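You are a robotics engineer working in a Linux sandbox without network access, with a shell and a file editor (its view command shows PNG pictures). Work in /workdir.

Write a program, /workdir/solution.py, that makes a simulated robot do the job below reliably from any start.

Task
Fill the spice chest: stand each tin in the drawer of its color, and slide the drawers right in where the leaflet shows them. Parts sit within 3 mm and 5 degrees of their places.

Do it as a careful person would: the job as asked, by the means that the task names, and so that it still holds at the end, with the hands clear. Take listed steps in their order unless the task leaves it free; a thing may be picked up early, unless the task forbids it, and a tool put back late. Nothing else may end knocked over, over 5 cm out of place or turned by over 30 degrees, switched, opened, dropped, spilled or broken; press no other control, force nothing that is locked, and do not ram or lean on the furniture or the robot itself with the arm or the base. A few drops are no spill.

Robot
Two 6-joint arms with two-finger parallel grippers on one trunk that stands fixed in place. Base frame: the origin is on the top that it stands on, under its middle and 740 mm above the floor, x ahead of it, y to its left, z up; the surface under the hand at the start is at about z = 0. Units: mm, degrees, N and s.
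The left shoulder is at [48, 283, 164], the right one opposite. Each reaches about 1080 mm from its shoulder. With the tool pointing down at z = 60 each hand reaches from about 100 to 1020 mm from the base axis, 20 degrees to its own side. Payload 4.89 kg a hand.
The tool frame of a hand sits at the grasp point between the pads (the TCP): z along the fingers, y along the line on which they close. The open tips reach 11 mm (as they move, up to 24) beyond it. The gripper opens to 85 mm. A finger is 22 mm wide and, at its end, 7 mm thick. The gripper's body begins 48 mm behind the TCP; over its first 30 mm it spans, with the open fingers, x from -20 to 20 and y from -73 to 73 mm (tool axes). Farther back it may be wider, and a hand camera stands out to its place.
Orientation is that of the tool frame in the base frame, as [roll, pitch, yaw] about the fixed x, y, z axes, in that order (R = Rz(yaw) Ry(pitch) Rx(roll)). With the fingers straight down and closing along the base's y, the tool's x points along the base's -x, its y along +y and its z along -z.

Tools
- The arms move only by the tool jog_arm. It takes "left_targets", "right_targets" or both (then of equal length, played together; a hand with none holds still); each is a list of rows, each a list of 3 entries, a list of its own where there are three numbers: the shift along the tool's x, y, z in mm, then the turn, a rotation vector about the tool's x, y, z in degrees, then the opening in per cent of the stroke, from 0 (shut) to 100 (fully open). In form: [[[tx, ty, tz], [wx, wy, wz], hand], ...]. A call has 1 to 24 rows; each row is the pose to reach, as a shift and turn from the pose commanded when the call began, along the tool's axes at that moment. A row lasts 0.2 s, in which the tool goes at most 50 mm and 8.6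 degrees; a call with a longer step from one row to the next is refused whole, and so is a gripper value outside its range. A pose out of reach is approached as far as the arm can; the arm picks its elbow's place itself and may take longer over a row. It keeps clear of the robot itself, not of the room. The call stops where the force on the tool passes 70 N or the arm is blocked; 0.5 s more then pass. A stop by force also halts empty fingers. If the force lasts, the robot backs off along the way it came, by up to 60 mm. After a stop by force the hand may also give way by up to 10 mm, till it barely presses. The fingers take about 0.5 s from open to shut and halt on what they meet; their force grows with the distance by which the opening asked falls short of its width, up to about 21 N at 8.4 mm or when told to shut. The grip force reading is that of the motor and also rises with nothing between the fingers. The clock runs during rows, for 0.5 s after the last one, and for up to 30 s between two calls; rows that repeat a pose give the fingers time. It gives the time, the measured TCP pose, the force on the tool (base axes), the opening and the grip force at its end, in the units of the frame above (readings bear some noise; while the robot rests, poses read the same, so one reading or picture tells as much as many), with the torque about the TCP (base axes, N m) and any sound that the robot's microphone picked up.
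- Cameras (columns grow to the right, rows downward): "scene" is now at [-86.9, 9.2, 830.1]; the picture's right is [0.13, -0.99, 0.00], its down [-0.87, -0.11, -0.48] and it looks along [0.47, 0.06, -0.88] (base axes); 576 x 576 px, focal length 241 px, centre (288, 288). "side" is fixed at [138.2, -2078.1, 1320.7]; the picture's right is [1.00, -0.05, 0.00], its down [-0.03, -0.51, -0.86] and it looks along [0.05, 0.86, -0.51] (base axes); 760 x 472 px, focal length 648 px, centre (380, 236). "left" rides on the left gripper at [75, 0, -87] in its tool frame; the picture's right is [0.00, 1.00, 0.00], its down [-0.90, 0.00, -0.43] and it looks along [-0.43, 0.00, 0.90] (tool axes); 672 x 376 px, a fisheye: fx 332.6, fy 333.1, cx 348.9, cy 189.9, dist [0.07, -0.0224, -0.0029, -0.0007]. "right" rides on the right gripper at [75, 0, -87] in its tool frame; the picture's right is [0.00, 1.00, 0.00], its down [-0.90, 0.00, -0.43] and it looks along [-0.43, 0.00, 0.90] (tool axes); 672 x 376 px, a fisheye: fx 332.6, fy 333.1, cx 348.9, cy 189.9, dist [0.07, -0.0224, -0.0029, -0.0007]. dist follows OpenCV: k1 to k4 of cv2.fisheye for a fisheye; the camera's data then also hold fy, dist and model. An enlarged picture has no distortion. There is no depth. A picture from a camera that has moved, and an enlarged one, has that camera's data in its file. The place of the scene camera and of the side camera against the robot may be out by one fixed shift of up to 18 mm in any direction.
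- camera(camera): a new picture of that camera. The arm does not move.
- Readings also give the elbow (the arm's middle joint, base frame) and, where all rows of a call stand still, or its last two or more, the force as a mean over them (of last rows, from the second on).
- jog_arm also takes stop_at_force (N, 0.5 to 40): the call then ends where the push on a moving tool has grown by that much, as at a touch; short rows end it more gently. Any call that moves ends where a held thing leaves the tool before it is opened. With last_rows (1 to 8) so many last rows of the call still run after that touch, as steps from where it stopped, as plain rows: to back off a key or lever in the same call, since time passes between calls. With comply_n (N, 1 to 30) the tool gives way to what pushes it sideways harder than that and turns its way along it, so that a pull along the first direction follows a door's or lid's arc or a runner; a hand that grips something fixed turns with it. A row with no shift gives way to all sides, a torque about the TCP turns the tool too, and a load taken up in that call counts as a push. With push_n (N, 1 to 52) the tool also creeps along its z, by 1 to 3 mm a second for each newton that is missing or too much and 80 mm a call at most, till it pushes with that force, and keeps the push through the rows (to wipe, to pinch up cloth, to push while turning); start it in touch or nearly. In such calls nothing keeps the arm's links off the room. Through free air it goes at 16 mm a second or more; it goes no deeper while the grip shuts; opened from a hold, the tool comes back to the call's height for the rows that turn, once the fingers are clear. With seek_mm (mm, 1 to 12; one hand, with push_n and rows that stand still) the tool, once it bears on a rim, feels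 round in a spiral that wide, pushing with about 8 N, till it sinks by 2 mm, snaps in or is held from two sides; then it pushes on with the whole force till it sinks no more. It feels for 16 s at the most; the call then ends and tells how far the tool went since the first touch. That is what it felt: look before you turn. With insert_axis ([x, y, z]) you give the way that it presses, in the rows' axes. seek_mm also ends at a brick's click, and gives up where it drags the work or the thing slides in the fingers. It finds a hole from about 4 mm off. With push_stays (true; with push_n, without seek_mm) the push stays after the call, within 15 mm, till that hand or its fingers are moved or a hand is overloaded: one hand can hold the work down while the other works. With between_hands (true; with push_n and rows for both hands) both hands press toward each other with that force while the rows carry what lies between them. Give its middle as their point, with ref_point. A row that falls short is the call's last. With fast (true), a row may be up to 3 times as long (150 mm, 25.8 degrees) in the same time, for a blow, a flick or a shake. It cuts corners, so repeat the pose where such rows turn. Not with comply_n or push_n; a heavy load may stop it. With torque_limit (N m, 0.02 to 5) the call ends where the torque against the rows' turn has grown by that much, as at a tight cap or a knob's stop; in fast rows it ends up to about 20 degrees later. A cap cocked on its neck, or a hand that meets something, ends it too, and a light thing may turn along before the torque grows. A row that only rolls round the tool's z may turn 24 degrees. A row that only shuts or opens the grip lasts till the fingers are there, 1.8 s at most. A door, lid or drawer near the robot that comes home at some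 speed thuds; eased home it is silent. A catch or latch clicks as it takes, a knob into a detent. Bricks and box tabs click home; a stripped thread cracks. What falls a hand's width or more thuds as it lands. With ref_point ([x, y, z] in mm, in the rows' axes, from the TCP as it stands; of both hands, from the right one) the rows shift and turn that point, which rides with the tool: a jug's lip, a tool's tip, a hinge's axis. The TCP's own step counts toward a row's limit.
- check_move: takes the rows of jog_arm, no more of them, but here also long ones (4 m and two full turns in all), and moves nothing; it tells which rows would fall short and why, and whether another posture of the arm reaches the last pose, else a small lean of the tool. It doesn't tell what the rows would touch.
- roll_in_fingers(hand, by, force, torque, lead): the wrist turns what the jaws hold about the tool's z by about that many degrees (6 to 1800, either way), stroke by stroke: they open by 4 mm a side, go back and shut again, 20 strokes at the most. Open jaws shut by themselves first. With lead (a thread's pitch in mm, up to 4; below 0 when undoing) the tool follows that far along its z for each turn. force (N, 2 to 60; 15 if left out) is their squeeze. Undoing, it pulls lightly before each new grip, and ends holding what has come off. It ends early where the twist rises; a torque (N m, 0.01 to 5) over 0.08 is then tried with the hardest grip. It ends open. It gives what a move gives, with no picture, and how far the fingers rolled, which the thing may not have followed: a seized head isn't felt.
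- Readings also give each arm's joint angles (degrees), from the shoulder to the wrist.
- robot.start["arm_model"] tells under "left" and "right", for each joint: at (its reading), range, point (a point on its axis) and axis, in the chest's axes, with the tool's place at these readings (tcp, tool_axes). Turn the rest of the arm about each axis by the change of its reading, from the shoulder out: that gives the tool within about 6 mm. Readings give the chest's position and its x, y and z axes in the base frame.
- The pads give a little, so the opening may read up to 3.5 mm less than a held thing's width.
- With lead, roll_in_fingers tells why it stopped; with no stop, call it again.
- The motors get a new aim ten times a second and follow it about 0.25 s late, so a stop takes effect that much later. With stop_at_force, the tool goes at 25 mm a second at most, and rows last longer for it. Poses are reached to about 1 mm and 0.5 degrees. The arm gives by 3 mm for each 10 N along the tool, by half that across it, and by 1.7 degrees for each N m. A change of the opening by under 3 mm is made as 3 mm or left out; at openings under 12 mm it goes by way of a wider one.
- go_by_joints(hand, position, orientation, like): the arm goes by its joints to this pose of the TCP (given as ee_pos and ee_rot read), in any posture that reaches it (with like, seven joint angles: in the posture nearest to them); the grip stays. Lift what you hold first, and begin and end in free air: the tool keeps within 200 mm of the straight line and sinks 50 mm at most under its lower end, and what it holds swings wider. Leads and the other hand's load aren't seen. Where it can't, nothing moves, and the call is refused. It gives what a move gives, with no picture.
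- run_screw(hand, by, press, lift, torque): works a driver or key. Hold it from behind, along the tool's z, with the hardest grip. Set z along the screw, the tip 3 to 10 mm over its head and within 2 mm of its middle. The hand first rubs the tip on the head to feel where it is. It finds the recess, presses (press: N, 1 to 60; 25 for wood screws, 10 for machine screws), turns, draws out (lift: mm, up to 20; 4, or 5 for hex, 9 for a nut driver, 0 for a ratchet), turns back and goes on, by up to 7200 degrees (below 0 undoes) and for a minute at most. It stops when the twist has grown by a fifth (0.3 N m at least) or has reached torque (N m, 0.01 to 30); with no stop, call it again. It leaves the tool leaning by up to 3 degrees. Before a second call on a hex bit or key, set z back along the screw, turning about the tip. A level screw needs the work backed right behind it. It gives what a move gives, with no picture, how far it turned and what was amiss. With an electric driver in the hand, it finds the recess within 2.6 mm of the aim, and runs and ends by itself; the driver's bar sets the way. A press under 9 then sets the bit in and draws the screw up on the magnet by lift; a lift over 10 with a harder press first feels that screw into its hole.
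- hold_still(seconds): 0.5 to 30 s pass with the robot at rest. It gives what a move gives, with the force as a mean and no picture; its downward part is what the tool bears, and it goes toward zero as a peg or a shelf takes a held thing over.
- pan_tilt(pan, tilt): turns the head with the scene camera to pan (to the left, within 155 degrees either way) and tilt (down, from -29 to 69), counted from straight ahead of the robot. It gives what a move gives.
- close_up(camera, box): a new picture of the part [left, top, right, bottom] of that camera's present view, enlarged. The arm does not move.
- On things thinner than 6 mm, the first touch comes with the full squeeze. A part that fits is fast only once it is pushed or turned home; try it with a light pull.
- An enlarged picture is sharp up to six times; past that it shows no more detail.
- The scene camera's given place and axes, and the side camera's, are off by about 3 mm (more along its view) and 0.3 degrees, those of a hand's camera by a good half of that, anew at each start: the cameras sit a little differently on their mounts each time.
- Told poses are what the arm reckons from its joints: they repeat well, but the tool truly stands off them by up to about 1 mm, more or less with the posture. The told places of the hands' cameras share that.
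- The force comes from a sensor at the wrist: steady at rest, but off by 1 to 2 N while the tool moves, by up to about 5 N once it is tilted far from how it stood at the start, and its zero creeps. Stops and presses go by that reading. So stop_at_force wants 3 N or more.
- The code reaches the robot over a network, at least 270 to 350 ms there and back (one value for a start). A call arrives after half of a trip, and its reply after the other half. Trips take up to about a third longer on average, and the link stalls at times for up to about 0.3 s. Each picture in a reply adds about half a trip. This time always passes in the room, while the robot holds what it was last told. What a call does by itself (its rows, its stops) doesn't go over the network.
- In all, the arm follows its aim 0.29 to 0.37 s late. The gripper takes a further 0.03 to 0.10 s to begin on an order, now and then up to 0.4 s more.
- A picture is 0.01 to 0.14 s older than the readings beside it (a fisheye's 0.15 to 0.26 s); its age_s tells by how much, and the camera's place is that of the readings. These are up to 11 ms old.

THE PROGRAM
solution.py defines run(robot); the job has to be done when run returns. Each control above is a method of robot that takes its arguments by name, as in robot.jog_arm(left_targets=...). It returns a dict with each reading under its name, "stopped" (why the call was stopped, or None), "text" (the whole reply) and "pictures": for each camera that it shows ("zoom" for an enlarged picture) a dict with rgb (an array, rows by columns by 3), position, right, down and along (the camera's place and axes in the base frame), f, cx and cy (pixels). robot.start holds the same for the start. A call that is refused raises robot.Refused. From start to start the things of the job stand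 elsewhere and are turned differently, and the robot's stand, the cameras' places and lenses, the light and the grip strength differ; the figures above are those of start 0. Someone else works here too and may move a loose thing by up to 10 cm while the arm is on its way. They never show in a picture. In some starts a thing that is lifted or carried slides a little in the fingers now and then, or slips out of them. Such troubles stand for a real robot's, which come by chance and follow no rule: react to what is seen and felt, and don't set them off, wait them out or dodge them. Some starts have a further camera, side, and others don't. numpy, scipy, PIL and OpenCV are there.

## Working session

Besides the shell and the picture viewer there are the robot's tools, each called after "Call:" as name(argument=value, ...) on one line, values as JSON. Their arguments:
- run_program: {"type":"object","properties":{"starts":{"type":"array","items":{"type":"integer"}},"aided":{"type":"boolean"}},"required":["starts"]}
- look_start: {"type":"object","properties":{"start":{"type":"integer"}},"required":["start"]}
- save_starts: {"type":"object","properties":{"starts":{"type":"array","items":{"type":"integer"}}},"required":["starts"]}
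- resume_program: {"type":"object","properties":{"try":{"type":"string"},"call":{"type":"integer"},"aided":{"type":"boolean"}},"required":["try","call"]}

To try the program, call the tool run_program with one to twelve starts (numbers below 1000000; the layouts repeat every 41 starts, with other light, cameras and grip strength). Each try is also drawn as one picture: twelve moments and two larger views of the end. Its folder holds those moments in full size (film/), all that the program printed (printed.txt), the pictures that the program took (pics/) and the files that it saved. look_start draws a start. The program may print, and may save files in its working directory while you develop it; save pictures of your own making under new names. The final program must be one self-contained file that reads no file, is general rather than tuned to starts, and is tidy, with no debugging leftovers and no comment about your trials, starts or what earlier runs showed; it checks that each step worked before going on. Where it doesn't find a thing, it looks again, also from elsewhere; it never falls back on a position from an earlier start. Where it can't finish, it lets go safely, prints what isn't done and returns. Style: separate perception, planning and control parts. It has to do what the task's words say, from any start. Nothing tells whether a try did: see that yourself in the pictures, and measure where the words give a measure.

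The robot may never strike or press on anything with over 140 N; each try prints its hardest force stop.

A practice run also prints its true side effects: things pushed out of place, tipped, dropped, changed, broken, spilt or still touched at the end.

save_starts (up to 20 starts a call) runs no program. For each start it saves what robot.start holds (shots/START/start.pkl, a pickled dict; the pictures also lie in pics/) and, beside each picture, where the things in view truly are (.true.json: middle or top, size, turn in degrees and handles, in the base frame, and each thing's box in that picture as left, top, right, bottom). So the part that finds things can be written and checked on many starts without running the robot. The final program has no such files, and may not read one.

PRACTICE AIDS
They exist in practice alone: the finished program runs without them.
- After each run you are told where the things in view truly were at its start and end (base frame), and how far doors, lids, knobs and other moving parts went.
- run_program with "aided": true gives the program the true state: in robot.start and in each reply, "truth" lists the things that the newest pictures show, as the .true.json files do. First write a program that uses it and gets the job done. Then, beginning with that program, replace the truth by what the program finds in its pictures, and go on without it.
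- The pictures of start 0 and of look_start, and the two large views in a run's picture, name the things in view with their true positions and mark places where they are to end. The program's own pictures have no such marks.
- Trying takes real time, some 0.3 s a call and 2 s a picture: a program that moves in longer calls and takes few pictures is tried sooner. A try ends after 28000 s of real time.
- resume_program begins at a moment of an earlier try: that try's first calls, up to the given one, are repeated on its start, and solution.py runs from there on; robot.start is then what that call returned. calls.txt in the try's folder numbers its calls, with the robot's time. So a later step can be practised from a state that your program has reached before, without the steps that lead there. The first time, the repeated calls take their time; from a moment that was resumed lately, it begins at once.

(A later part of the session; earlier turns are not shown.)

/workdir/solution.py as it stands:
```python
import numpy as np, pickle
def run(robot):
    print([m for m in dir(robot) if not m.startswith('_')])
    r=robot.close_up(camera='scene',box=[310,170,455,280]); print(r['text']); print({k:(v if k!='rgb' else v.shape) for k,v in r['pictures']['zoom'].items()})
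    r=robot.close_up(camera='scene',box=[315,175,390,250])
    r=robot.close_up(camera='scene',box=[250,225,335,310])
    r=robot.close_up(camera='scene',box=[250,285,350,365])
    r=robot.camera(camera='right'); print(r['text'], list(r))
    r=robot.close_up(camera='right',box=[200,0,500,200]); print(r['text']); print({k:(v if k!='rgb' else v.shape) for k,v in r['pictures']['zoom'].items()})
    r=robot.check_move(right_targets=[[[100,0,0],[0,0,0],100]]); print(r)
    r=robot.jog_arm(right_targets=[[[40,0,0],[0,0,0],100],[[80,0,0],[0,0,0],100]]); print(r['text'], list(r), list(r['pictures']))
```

View /workdir/pics/a.png

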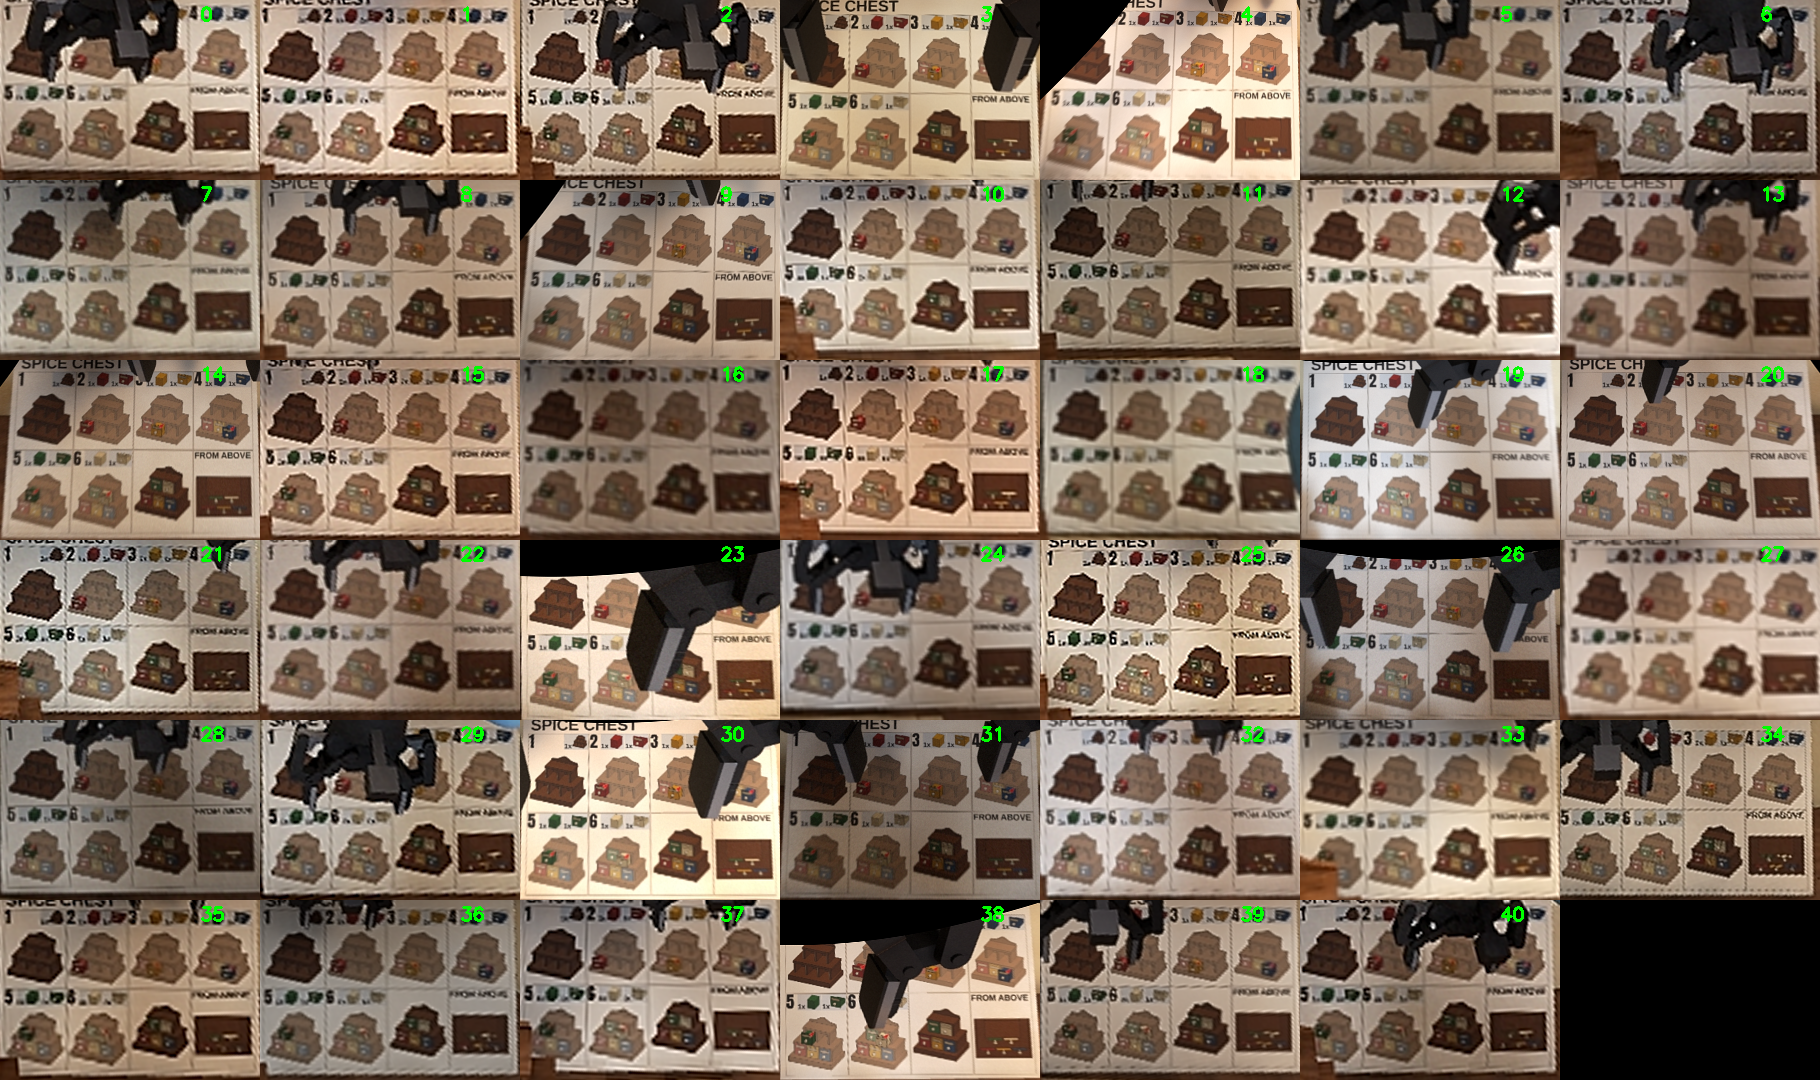

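View /workdir/pics/b.png

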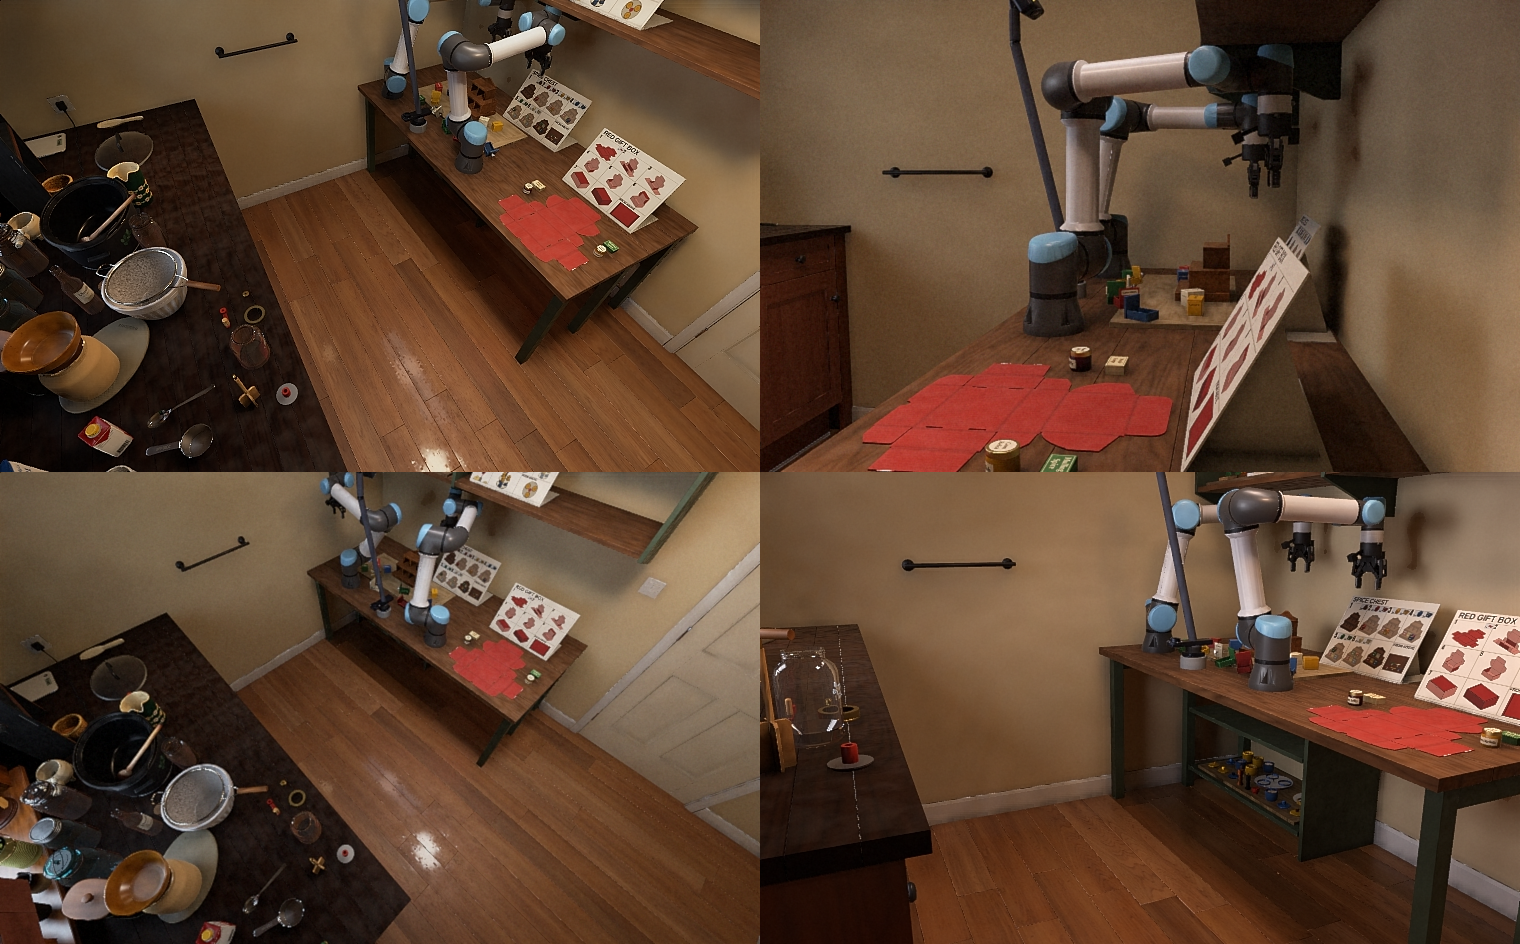

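```bash
cd /workdir; mkdir -p dev; cat > dev/util.py <<'E'
import cv2,numpy as np,pickle,json,glob
def proj(c,P):
    d=np.asarray(P,float)-c['position']; x=d@np.array(c['right']); y=d@np.array(c['down']); z=d@np.array(c['along'])
    if 'dist' in c:
        r=np.hypot(x,y); th=np.arctan2(r,z); k=c['dist']; td=th*(1+k[0]*th**2+k[1]*th**4+k[2]*th**6+k[3]*th**8)
        return np.stack([c['f']*td*x/r+c['cx'],c['fy']*td*y/r+c['cy']],-1)
    return np.stack([c['f']*x/z+c['cx'],c['f']*y/z+c['cy']],-1)
def ray(c,uv):
    return np.array(c['along'])+np.array(c['right'])*(uv[0]-c['cx'])/c['f']+np.array(c['down'])*(uv[1]-c['cy'])/c['f']
def shot(s):
    st=pickle.load(open(f'/workdir/shots/{s}/start.pkl','rb'))
    T={}
    for cam in st['pictures']:
        for t in json.load(open(f'/workdir/shots/{s}/pics/000_{cam}.true.json'))['things']: T[t['name']]=t
    return st,T
def grid(ims,n,size=None):
    if size: ims=[cv2.resize(i,size,interpolation=cv2.INTER_AREA if i.shape[1]>size[0] else cv2.INTER_CUBIC) for i in ims]
    ims=list(ims)
    while len(ims)%n: ims.append(ims[0]*0)
    return np.vstack([np.hstack(ims[i:i+n]) for i in range(0,len(ims),n)])
E
python3 - <<'E'
import sys; sys.path.insert(0,'dev')
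from util import *
ims=[]
def line(im,c,a,b,col):
    P=np.linspace(a,b,40); P=P[(P-c['position'])@c['along']>50]; uv=proj(c,P)*2
    cv2.polylines(im,[uv.astype(np.int32)],False,col,1,cv2.LINE_AA)
for s,cam in ((9,'side'),(31,'side'),(1,'scene'),(9,'scene')):
    st,T=shot(s); c=st['pictures'][cam]; o=np.array(T['spice chest']['centre'])*[1,1,0]
    im=cv2.resize(c['rgb'][...,::-1],None,fx=2,fy=2,interpolation=cv2.INTER_CUBIC)
    im=(255*(im/255.)**.7).astype(np.uint8)
    X0,X1,Y1,Z=40,340,680,690
    for a,b in (((X0,-1500,Z),(X0,Y1,Z)),((X1,-1500,Z),(X1,Y1,Z)),((X0,Y1,Z),(X1,Y1,Z)),((X1,-1500,0),(X1,Y1,0)),((-450,Y1,0),(X1,Y1,0)),((X1,Y1,0),(X1,Y1,Z))):
        line(im,c,o+a,o+b,(0,255,0))
    line(im,c,(0,0,0),(0,0,800),(255,255,0))
    line(im,c,(-100,0,0),(-100,0,800),(255,255,0))
    if cam=='side': im=im[:750,380:1280]
    else: im=im[:750,:900]
    ims.append(im)
cv2.imwrite('pics/a.png',grid(ims,2))
E
```

```text
(no output)
```

View /workdir/pics/a.png

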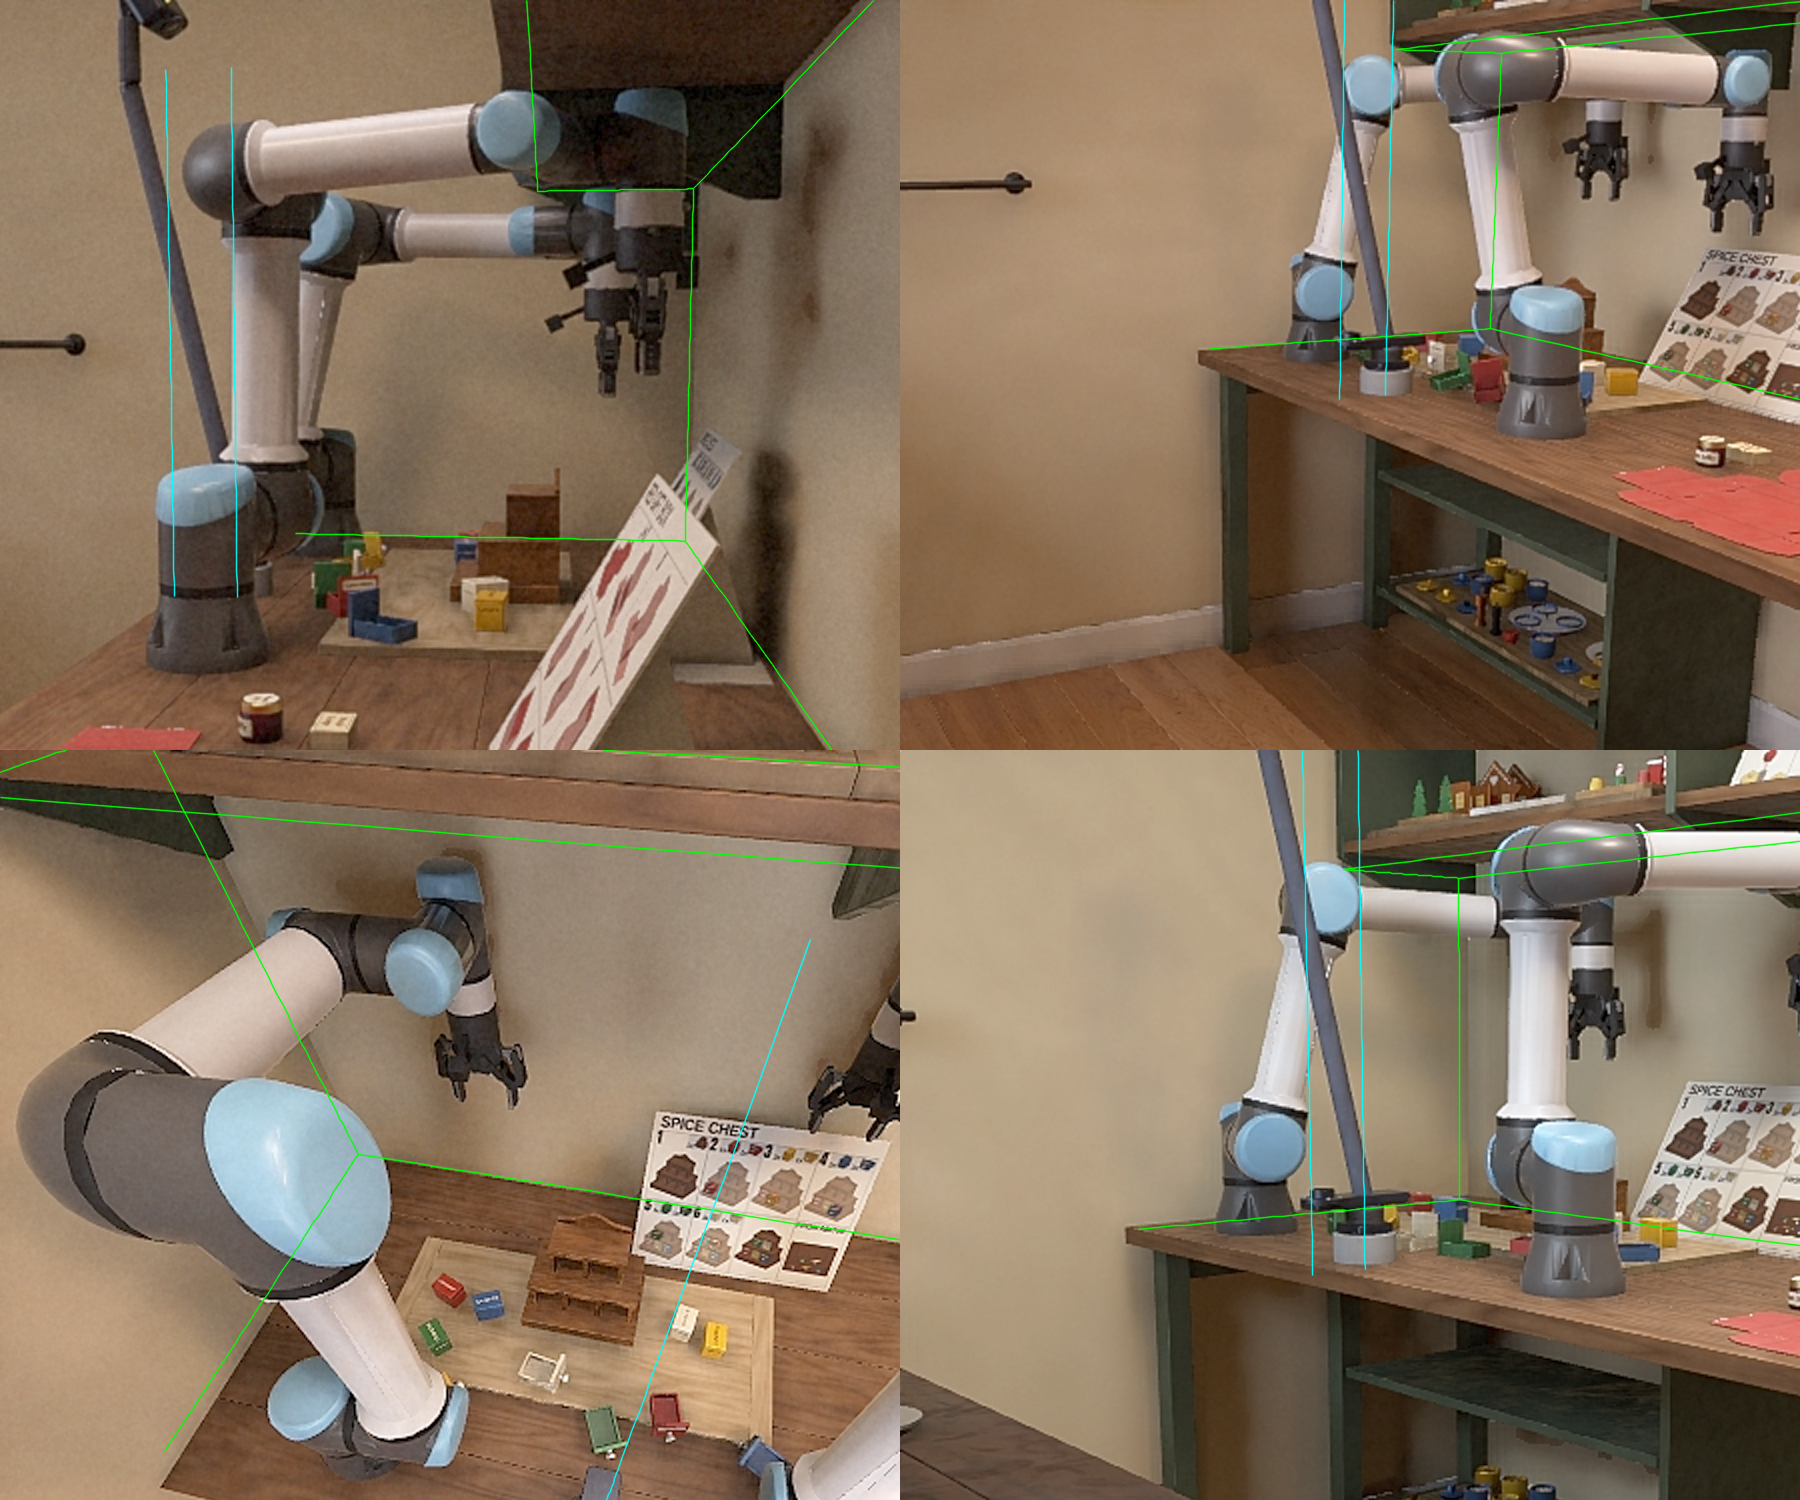

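```bash
cd /workdir; cat > dev/kin.py <<'E'
import numpy as np
from scipy.spatial.transform import Rotation as Rot
Z=np.array([0,0,1.])
def unit(v): return np.asarray(v,float)/np.linalg.norm(v)
def pose(R,p):
    T=np.eye(4); T[:3,:3]=R; T[:3,3]=p; return T
def rpy(r): return Rot.from_euler('xyz',r,degrees=True).as_matrix()
def rv(v): return Rot.from_rotvec(np.radians(v)).as_matrix()
def ik(s,T):
    b=np.array([60,420*s,164.]); t=T[:3,2]; W=T[:3,3]-242*t-b
    r=np.hypot(W[0],W[1])
    if r<136: return None
    phi=np.arctan2(W[1],W[0])+s*np.arcsin(134/r)
    e=np.array([np.cos(phi),np.sin(phi),0]); n=np.array([-e[1],e[0],0])
    a6=unit(np.cross(t,n)); w=W-100*a6
    u,v=w@e,w[2]; d2=u*u+v*v; c=(d2-425**2-392**2)/(2*425*392)
    if abs(c)>1: return None
    q4=np.arccos(c); q2=np.arctan2(u,v)-np.arctan2(392*np.sin(q4),425+392*c)
    q5=q2+q4+np.arctan2(a6[2],a6@e)
    q6=np.arccos(-s*t@n)
    x=T[:3,0]; q7=s*np.arctan2(x@np.cross(t,a6),-x@a6)
    return np.degrees([-s*phi,q2,0,q4,q5,q6,q7])
def fk_poe(m,q):
    T=np.eye(4)
    for i in range(7):
        if i==2: continue
        R=rv(np.array(m['axis'][i])*(q[i]-m['at'][i])); p=np.array(m['point'][i]); T=T@pose(R,p-R@p)
    T=T@pose(np.array(m['tool_axes']).T,m['tcp']); T[2,3]+=164
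    return T
if __name__=='__main__':
    import pickle
    np.set_printoptions(precision=1,suppress=True)
    st=pickle.load(open('/workdir/shots/0/start.pkl','rb'))
    rng=np.random.default_rng(0)
    for side,s in (('left',1),('right',-1)):
        m=st['arm_model'][side]
        for k in range(4):
            q=np.array(m['at'])+rng.uniform(-40,40,7); q[2]=0
            print(q,ik(s,fk_poe(m,q)))
E
python3 dev/kin.py
```

```text
[ 15.9 -12.3   0.   50.4 120.4 123.   13.5] [ 15.8 -12.2   0.   50.4 120.3 123.   13.5]
[ 23.3   9.6   0.  114.3  55.5 118.6 -32.4] [ 23.3   9.6   0.  114.4  55.5 118.6 -32.4]
[ 23.3 -19.8   0.   92.4  79.3  83.8 -32.8] [ 23.3 -19.8   0.   92.4  79.3  83.8 -32.8]
[-25.1  19.8   0.   98.3  86.  129.7  43.4] [-25.2  19.8   0.   98.3  86.  129.7  43.4]
[ 39.1  -0.7   0.   86.2  53.2 107.5  26.4] [ 39.1  -0.7   0.   86.2  53.1 107.5  26.4]
[  9.1 -13.9   0.  129.8  71.   95.5  10.1] [  9.1 -13.9   0.  129.8  71.   95.5  10.1]
[ 31.8 -25.7   0.  126.3  60.5  99.6  -8.9] [ 31.8 -25.8   0.  126.3  60.5  99.6  -8.9]
[ 50.9  10.2   0.  125.2  47.   76.7  -3.6] [ 50.9  10.2   0.  125.2  47.   76.7  -3.6]
```

```bash
cd /workdir; cat > dev/explore_base.py <<'E'
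import pickle
CAM=pose(np.array([[0,1,0],[-.9026,0,-.4305],[-.4305,0,.9026]]).T,[75,0,-87])
def down(x,y,z,yaw=0,tilt=0,roll=0):
    return pose(rv([0,0,yaw])@rv([0,-tilt,0])@rv([roll,0,0])@np.diag([-1,1,-1.]),[x,y,z])
class Bot:
    def __init__(s,robot):
        s.r=robot; s.last=robot.start; s.cmd={h:s.meas(h) for h in('left','right')}; s.open={'left':100,'right':100}; s.pics=[]
    def meas(s,h): return pose(rpy(s.last[h+'_ee_rot']),s.last[h+'_ee_pos'])
    def go(s,h,T,op=None,step=40,**kw):
        if op is not None: s.open[h]=op
        while True:
            D=np.linalg.inv(s.cmd[h])@T; w=Rot.from_matrix(D[:3,:3]).as_rotvec(degrees=True)
            n=max(1,int(np.ceil(max(np.linalg.norm(D[:3,3])/step,np.linalg.norm(w)/8))))
            k=min(n,24)
            rows=[[list(map(float,D[:3,3]*i/n)),list(map(float,w*i/n)),s.open[h]] for i in range(1,k+1)]
            s.last=s.r.jog_arm(**{h+'_targets':rows},**kw)
            s.cmd[h]=s.cmd[h]@pose(rv(w*k/n),D[:3,3]*k/n)
            if s.last['stopped']:
                print('STOP',s.last['stopped']); s.cmd[h]=s.meas(h); return s.last
            if k==n: break
        e=s.meas(h)[:3,3]-T[:3,3]
        if np.linalg.norm(e)>2: print('off',e,s.last['text']); s.cmd[h]=s.meas(h)
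        return s.last
    def zoom(s,h,X,rad,tag=''):
        C=s.cmd[h]@CAM; d=C[:3,:3].T@(np.array(X)-C[:3,3]); r=np.hypot(d[0],d[1])+1e-9; th=np.arctan2(r,d[2]); td=th*(1+.07*th**2-.0224*th**4)
        u,v=349+333*td*d[0]/r,190+333*td*d[1]/r; a=333*rad/np.linalg.norm(d)
        r=s.r.close_up(camera=h,box=[int(max(0,u-a)),int(max(0,v-a)),int(min(672,u+a)),int(min(376,v+a))])
        s.keep(r['pictures']['zoom'],h,tag,r)
    def full(s,h,tag=''):
        r=s.r.camera(camera=h); s.keep(r['pictures'][h],h,tag,r)
    def keep(s,p,h,tag,r):
        p=dict(p); p.update(hand=h,tag=tag,truth=r.get('truth'),tool=s.meas(h) if h in s.cmd else None,width=s.last.get(h+'_gripper_width')); s.pics.append(p)
    def save(s): pickle.dump(s.pics,open('views.pkl','wb'))
def look(X,dist,az,el):
    "camera looks along azimuth az, elevation el below the horizon; target 10 deg above the axis"
    a,e=np.radians([az,el]); d=np.array([np.cos(a)*np.cos(e),np.sin(a)*np.cos(e),-np.sin(e)])
    R=down(0,0,0,az,90-el-25.5-8)[:3,:3]
    return pose(R,np.array(X)-dist*d-R@CAM[:3,3])
E
cat > dev/ex1.py <<'E'
def run(robot):
    b=Bot(robot)
    b.go('left',down(450,450,350))
    b.go('right',down(350,-150,300))
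    r=robot.close_up(camera='right',box=[0,0,672,376]); print(r['text']); b.keep(r['pictures']['zoom'],'right','all',r)
    X=(246,-90,38)
    for az,el in ((0,88),(0,50),(90,45),(-60,50),(160,50)):
        T=look(X,200,az,el); print(T[:3,3],ik(-1,T))
        b.go('right',T); b.zoom('right',X,58,'drawer')
    X=(389,-80,38)
    b.go('right',down(350,-150,250,60))
    for az,el in ((0,80),(20,45),(90,45),(165,50)):
        T=look(X,220,az,el); print(T[:3,3],ik(-1,T))
        b.go('right',T); b.zoom('right',X,45,'tin')
    b.go('right',down(350,-150,300,60))
    X=(400,100,95)
    for az,el,d in ((90,35,380),(45,35,330),(10,35,330),(0,60,330),(0,80,350)):
        T=look(X,d,az,el); print(T[:3,3],ik(-1,T))
        b.go('right',T); b.zoom('right',X,140,'chest')
    b.save()
E
cat dev/kin.py | sed '/^if __name__/,$d' > dev/kin0.py; cat dev/kin0.py dev/explore_base.py dev/ex1.py > solution.py; python3 - <<'E'
exec(open('/workdir/solution.py').read())
np.set_printoptions(precision=0,suppress=True)
for X,L in (((246,-90,38),((0,88,200),(0,50,200),(90,45,200),(-60,50,200),(160,50,200))),((389,-80,38),((0,80,220),(20,45,220),(90,45,220),(165,50,220))),((400,100,95),((90,35,380),(45,35,330),(10,35,330),(0,60,330),(0,80,350)))):
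    for az,el,d in L:
        T=look(X,d,az,el); print(T[:3,3],T[:3,3]-242*T[:3,2],ik(-1,T))
E
```

```text
[258. -90. 125.] [384. -90. 331.] [ 29.   3.   0. 119.  94.  75.  25.]
[202. -90. 113.] [174. -90. 354.] [ 48. -13.   0. 139. 131.  95.  48.]
[ 246. -141.  109.] [ 246. -189.  346.] [ 24. -22.   0. 146. 129.  80. -65.]
[224. -52. 113.] [210. -28. 354.] [ 50.  -3.   0. 129. 124.  96. 111.]
[ 288. -105.  113.] [ 313. -114.  354.] [  31.   -6.    0.  131.  121.   85. -130.]
[385. -80. 145.] [481. -80. 367.] [ 25.  11.   0. 106.  95.  80.  23.]
[ 328. -102.  123.] [ 283. -119.  360.] [ 33.  -7.   0. 136. 140.  92.  12.]
[ 389. -145.  123.] [ 389. -193.  360.] [ 15.  -5.   0. 132. 129.  79. -75.]
[444. -95. 129.] [ 471. -102.  369.] [  23.    9.    0.  112.  116.   86. -142.]
[ 400. -110.  260.] [ 400. -198.  485.] [ 14. -13.   0. 118. 111.  69. -75.]
[281. -19. 231.] [218. -82. 456.] [ 44. -14.   0. 128. 135.  90.  -1.]
[234.  71. 231.] [147.  55. 456.] [ 64.   1.   0. 112. 127. 107.  52.]
[305. 100. 289.] [319. 100. 531.] [50. 10.  0. 87. 95. 87. 50.]
[373. 100. 330.] [470. 100. 552.] [40. 22.  0. 64. 68. 75. 38.]
```

Call:
run_program(starts=[13], aided=true)

```text
start 13: the program ran to its end; ended at 54 s after 33 calls; force stops 0; side effects: none; picture: runs/006_start13/film.png
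truly, at the start (base frame, mm): red spice drawer middle [246.0, -90.0, 43.0], turned -90.0 degrees; cinnamon tin middle [349.0, 360.0, 36.0], turned -90.0 degrees; yellow spice drawer middle [146.0, 237.0, 34.0], turned 31.0 degrees; ginger tin middle [347.0, -137.0, 36.0], turned -100.0 degrees; blue spice drawer middle [188.0, -281.0, 43.0], turned 143.0 degrees; cloves tin middle [406.0, 251.0, 36.0], turned 76.0 degrees; green spice drawer middle [246.0, 10.0, 43.0], turned -90.0 degrees; nutmeg tin middle [225.0, 382.0, 36.0], turned -172.0 degrees; cream spice drawer middle [200.0, 119.0, 43.0], turned -104.0 degrees; allspice tin middle [389.0, -80.0, 36.0], turned -90.0 degrees; spice chest leaflet middle [643.0, -185.0, 133.0], turned -89.0 degrees; spice chest middle [409.0, 100.0, 107.0], turned -90.0 degrees; birch pastry board middle [349.0, 100.0, 7.0], turned -90.0 degrees
truly, at the end (base frame, mm): red spice drawer middle [246.0, -90.0, 43.0], turned -90.0 degrees; cinnamon tin middle [349.0, 360.0, 36.0], turned -90.0 degrees; yellow spice drawer middle [146.0, 237.0, 34.0], turned 31.0 degrees; ginger tin middle [347.0, -137.0, 36.0], turned -100.0 degrees; blue spice drawer middle [188.0, -281.0, 43.0], turned 143.0 degrees; cloves tin middle [406.0, 251.0, 36.0], turned 76.0 degrees; green spice drawer middle [246.0, 10.0, 43.0], turned -90.0 degrees; nutmeg tin middle [225.0, 382.0, 36.0], turned -172.0 degrees; cream spice drawer middle [200.0, 119.0, 43.0], turned -104.0 degrees; allspice tin middle [389.0, -80.0, 36.0], turned -90.0 degrees; spice chest middle [409.0, 100.0, 107.0], turned -90.0 degrees; birch pastry board middle [349.0, 100.0, 7.0], turned -90.0 degrees
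and out of reach, approached as far as the arm can: row 11 (row 11: joint 6 at its end (1 is at the shoulder); short by 3.0 mm and 10.0 degrees)
right joints allow a turn about the tool's z of: [0.0, -350.0]
chest position: [0.0, -0.2, 163.9]
chest axes: [[1.0, 0.0, 0.0], [0.0, 1.0, 0.0], [0.0, 0.0, 1.0]]
head pan, tilt: [-1.0, 62.3]
off [ -88.2   65.8 -136.2] time_s: 24.0
left_ee_pos: [449.4, 450.2, 349.8]
left_ee_rot: [180.0, 0.1, 180.0]
left_ft_force: [0.1, 0.1, -0.5]
left_torque: [-0.03, 0.01, 0.01]
left_gripper_width: 85.2
left_finger_force: 0.1
left_joint angles: [-24.5, -17.1, 0.0, 104.0, 86.9, 90.0, -24.5]
left_elbow: [-50.9, 362.0, 570.1]
right_ee_pos: [261.8, -84.2, 113.8]
right_ee_rot: [-179.5, 6.7, 43.6]
right_ft_force: [0.6, 0.6, -0.4]
right_torque: [-0.1, 0.09, -0.02]
right_gripper_width: 85.2
right_finger_force: 0.1
right_joint angles: [39.0, -3.4, 0.0, 128.0, 117.9, 90.0, 175.4]
right_elbow: [36.0, -431.2, 587.9]
right hand out of reach, approached as far as the arm can: row 1 (row 1: joint 6 at its end (1 is at the shoulder); short by 7.0 mm and 8.0 degrees)
right joints allow a turn about the tool's z of: [0.0, -350.0]
chest position: [0.0, -0.2, 163.9]
chest axes: [[1.0, 0.0, 0.0], [0.0, 1.0, 0.0], [0.0, 0.0, 1.0]]
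head pan, tilt: [-1.0, 62.3]
[384.8857375  -80.         144.96729902] [ 24.57014441  11.1269697    0.         105.77094023  95.32201752
  80.45613566  22.747573  ]
[ 328.17921385 -102.13695578  123.26263764] [ 32.57088661  -7.35368601   0.         135.95674168 139.83446238
  92.48695346  12.32631248]
[ 389.         -144.72412872  123.26263764] [ 15.02153615  -5.29222356   0.         131.58869478 129.31495042
  78.89805793 -74.68503973]
[444.10288601 -94.76477381 128.57926707] [  22.82121697    9.26011568    0.          112.35213707  116.46943553
   86.01954554 -142.35761584]
[ 400.         -109.61085251  259.5003094 ] [ 13.82917341 -12.8664358    0.         118.10636459 110.61878934
  69.15277556 -75.1806267 ]
[280.74414305 -19.25585695 230.82148759] [ 43.89828254 -14.17863031   0.         127.74322969 135.06098745
  89.59624074  -1.02507425]
[233.90897154  70.71367043 230.82148759] [ 63.57592341   0.95257313   0.         112.45552565 126.57220912
 107.15172967  51.58213246]
[304.54888694 100.         289.37201532] [50.16187466 10.34894268  0.         86.57411373 94.67923836 87.31318554
 50.10924776]
[373.3114744  100.         329.99230691] [40.08158721 22.46478633  0.         63.62382081 67.68697933 75.12295136
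 37.65854462]
```

```bash
cd /workdir; head -3 runs/006_start13/printed.txt; python3 - <<'E'
import sys; sys.path.insert(0,'dev')
from util import *
V=pickle.load(open('runs/006_start13/views.pkl','rb'))
for v in V[:2]: print(v['tag'],v['f'],v['cx'],v['cy'],v['rgb'].shape,v['age_s'])
cv2.imwrite('pics/a.png',grid([v['rgb'][...,::-1] for v in V[:12]],4,(480,480)))
cv2.imwrite('pics/b.png',grid([v['rgb'][...,::-1] for v in V[12:]],3,(600,600)))
E
```

```text
0.47 times; it has an f, cx and cy of its own
[257.51073786 -90.         124.51107875] [ 28.68540377   3.18368899   0.         119.23352723  94.1551499
  75.47518284  25.01020779]
all 156.7 335.8 335.8 (672, 672, 3) 0.181
drawer 1073.6 337.5 171.6 (672, 672, 3) 0.187
```

View /workdir/pics/a.png

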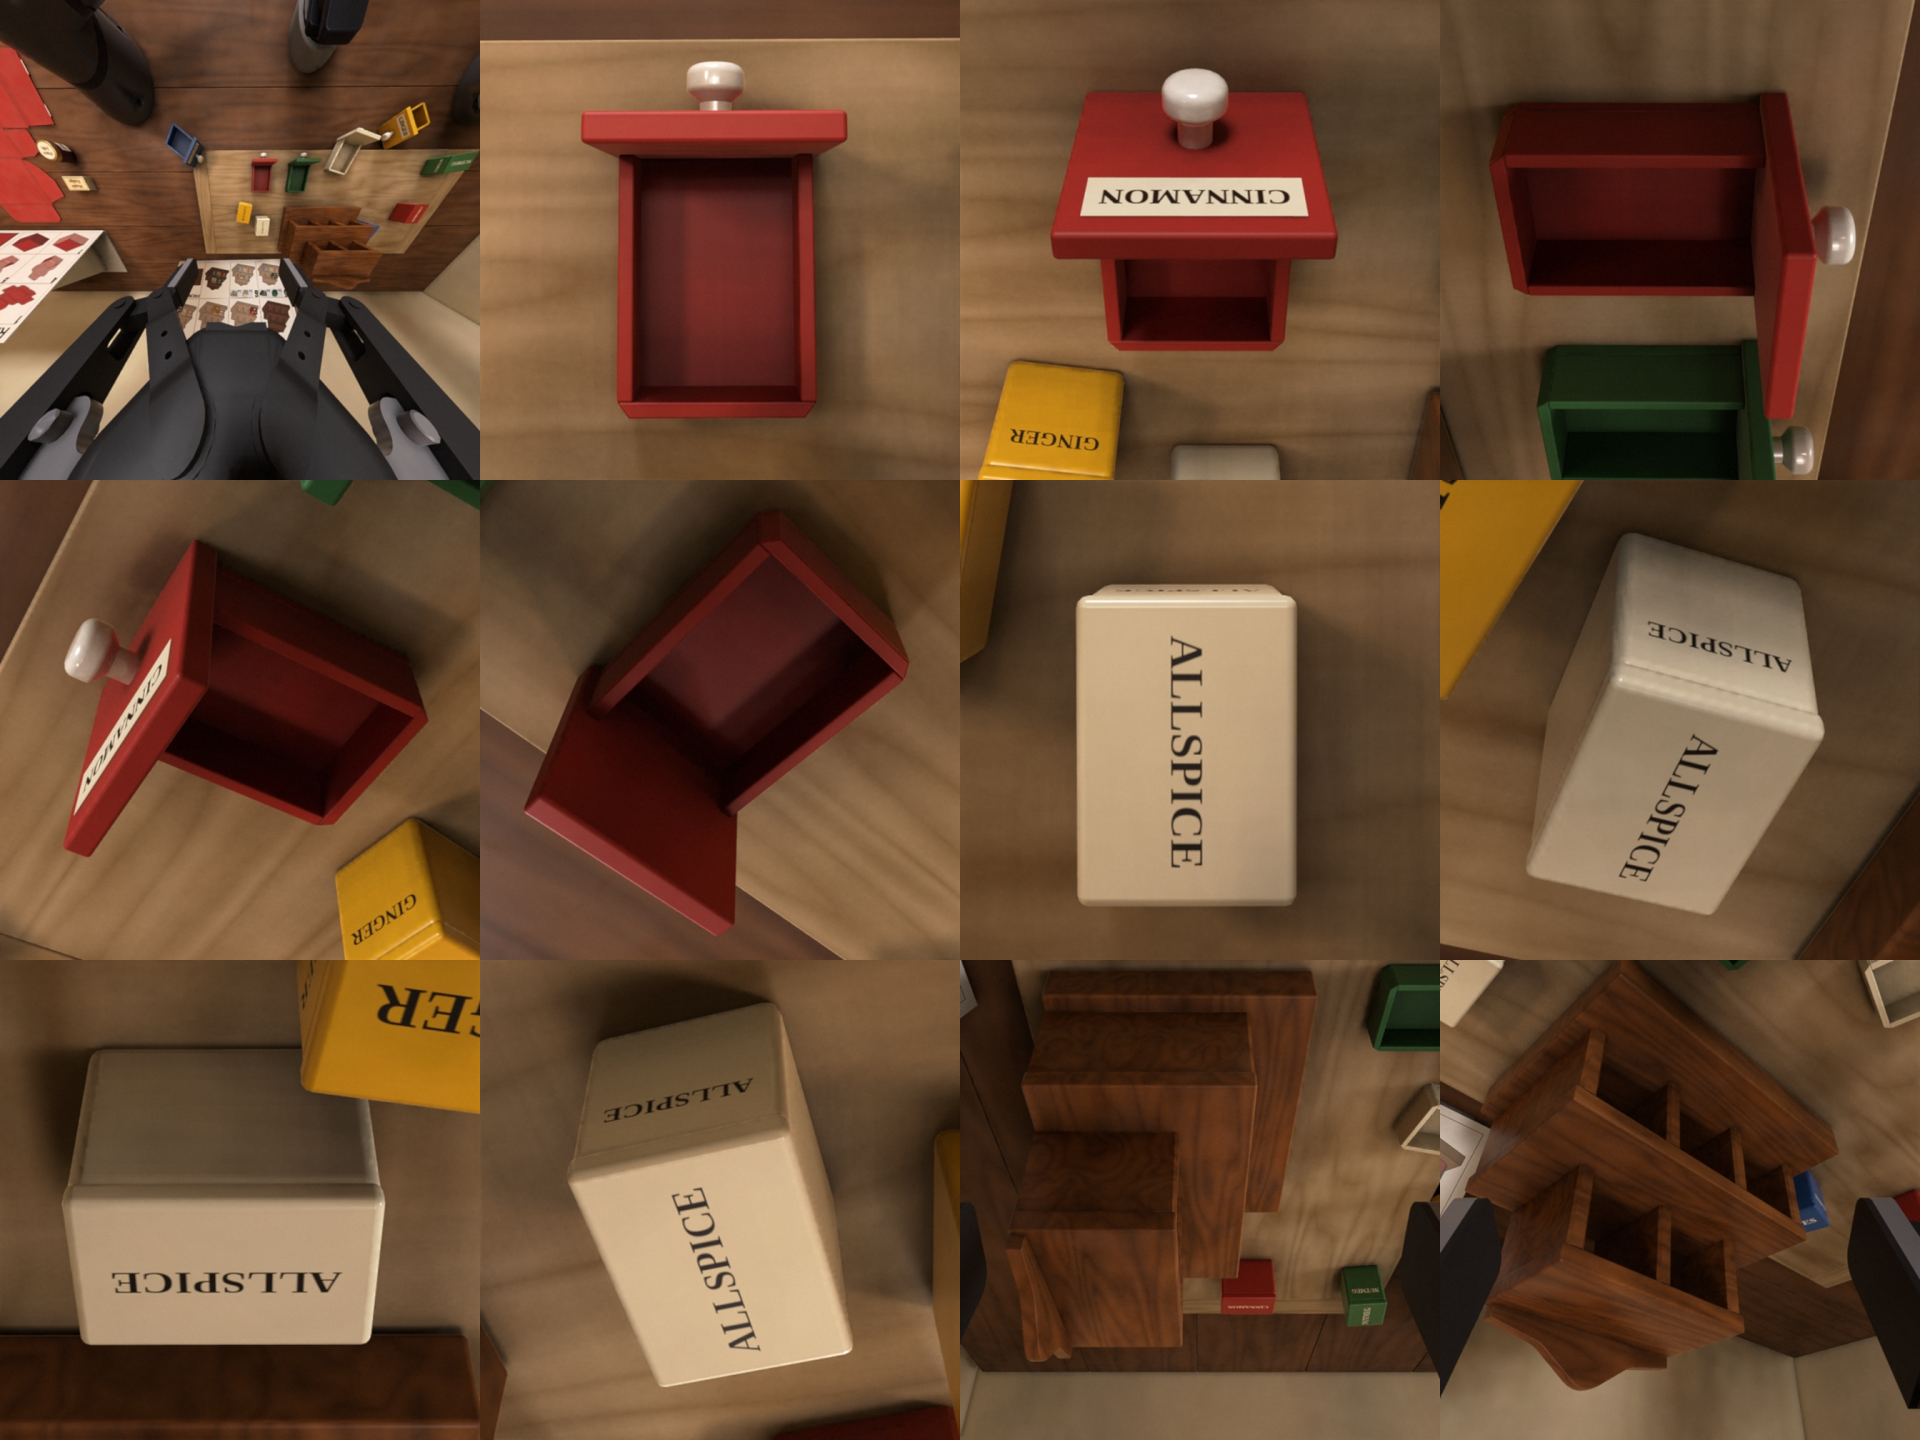

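View /workdir/pics/b.png

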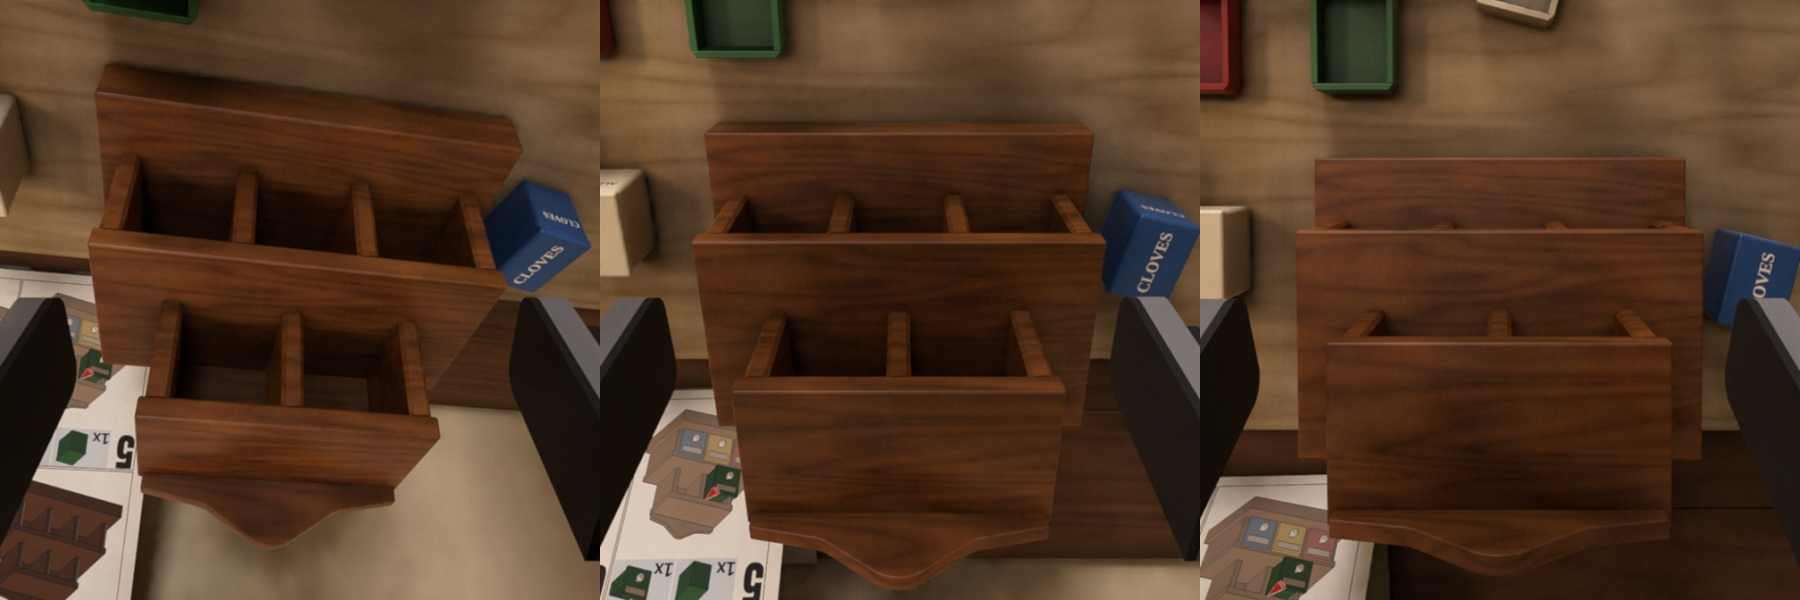

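```bash
cd /workdir; cat >> dev/explore_base.py <<'E'
def fk(s,q):
    q=np.radians(q); phi=-s*q[0]; e=np.array([np.cos(phi),np.sin(phi),0]); n=np.array([-e[1],e[0],0])
    b=np.array([60,420*s,164.]); a=q[1]+q[3]; el=q[4]-a
    w=b-s*134*n+425*(np.sin(q[1])*e+np.cos(q[1])*Z)+392*(np.sin(a)*e+np.cos(a)*Z)
    a6=np.cos(el)*e+np.sin(el)*Z; dn=np.cross(a6,n)*-1
    t=np.sin(q[5])*dn-s*np.cos(q[5])*n
    x=-np.cos(q[6])*a6+s*np.sin(q[6])*np.cross(t,a6)
    return pose(np.array([x,np.cross(t,x),t]).T,w+100*a6+242*t)
SG={'left':1,'right':-1}
def goq(b,h,q1,op=None):
    if op is not None: b.open[h]=op
    s=SG[h]; q0=ik(s,b.cmd[h]); q1=np.array(q1,float)
    for n in range(1,200):
        P=[fk(s,q0+(q1-q0)*i/n) for i in range(n+1)]
        if all(np.linalg.norm(a[:3,3]-c[:3,3])<46 and Rot.from_matrix(a[:3,:3].T@c[:3,:3]).magnitude()<np.radians(8) for a,c in zip(P,P[1:])): break
    P=P[1:]
    while P:
        I=np.linalg.inv(b.cmd[h]); rows=[[list(map(float,(I@T)[:3,3])),list(map(float,Rot.from_matrix((I@T)[:3,:3]).as_rotvec(degrees=True))),b.open[h]] for T in P[:20]]
        b.last=b.r.jog_arm(**{h+'_targets':rows}); b.cmd[h]=P[:20][-1]; P=P[20:]
        if b.last['stopped'] or 'reach' in b.last['text']: print('STOP',b.last['text']); b.cmd[h]=b.meas(h); return
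PARK=[90,-10,0,30,20,90,0]
def park(b,h):
    s=SG[h]; p=b.cmd[h][:3,3]
    if p[0]>300: b.go(h,down(260,np.clip(p[1]*s,50,200)*s,max(p[2],340)))
    goq(b,h,PARK)
def fixed(b,cam,X,rad,tag=''):
    c=b.r.start['pictures'][cam]; d=np.array(X)-c['position']; z=d@c['along']; u=c['cx']+c['f']*(d@c['right'])/z; v=c['cy']+c['f']*(d@c['down'])/z; a=c['f']*rad/z
    r=b.r.close_up(camera=cam,box=[float(u-a),float(v-a),float(u+a),float(v+a)]); b.keep(r['pictures']['zoom'],'right',tag,r)
    b.pics[-1]['q']=[b.last[h+'_joint angles'] for h in SG]
E
cat > dev/ex2.py <<'E'
def run(robot):
    b=Bot(robot)
    park(b,'left'); print(b.last['left_joint angles'],b.last['left_ee_pos'])
    b.go('right',down(420,-500,300))
    fixed(b,'side',(420,-500,410),190,'grip')
    b.go('right',down(420,-500,300,90))
    for op in (100,75,55,0):
        b.go('right',b.cmd['right'],op); print(b.last['right_gripper_width'],b.last['right_finger_force'],b.last['time_s']); fixed(b,'side',(420,-500,380),130,'grip')
    b.go('right',down(350,-200,330),100)
    park(b,'right'); print(b.last['right_joint angles'],b.last['right_ee_pos'])
    fixed(b,'side',(100,0,350),400,'room')
    fixed(b,'side',(30,0,100),200,'room')
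    r=robot.camera(camera='scene'); b.keep(r['pictures']['scene'],'right','room',r)
    for h,ys in (('right',(-120,130,380)),('left',(220,-30,-280))):
        for y in ys:
            goq(b,h,ik(SG[h],down(205,y,433)))
            r=robot.close_up(camera=h,box=[139,0,559,250]); b.keep(r['pictures']['zoom'],h,'survey',r)
        park(b,h)
    b.save()
E
cat dev/kin0.py dev/explore_base.py dev/ex2.py > solution.py; python3 - <<'E'
exec(open('/workdir/solution.py').read())
np.set_printoptions(precision=0,suppress=True)
for s in (1,-1):
    q=[20,10,0,80,60,70,40]; print(ik(s,fk(s,q)), fk(s,PARK)[:3,3])
for h,ys in (('right',(-120,130,380)),('left',(220,-30,-280))):
    s=SG[h]; q0=np.array(PARK)
    for y in ys+(None,):
        q=ik(s,down(205,y,433)) if y is not None else np.array(PARK); print(h,q,[fk(s,q0+(q-q0)*t)[:3,3] for t in (.25,.5,.75)]); q0=q
E
```

```text
[20. 10.  0. 80. 60. 70. 40.] [-74. 260. 709.]
[20. 10.  0. 80. 60. 70. 40.] [ -74. -260.  709.]
right [ 40. -23.   0.  95.  72.  90.  40.] [array([ -25., -181.,  664.]), array([  47., -127.,  601.]), array([ 129., -107.,  523.])]
right [62. 10.  0. 67. 76. 90. 62.] [array([219., -65., 446.]), array([224.,  -4., 450.]), array([220.,  62., 446.])]Traceback (most recent call last):
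  File "<stdin>", line 8, in <module>
TypeError: unsupported operand type(s) for -: 'NoneType' and 'float'
```

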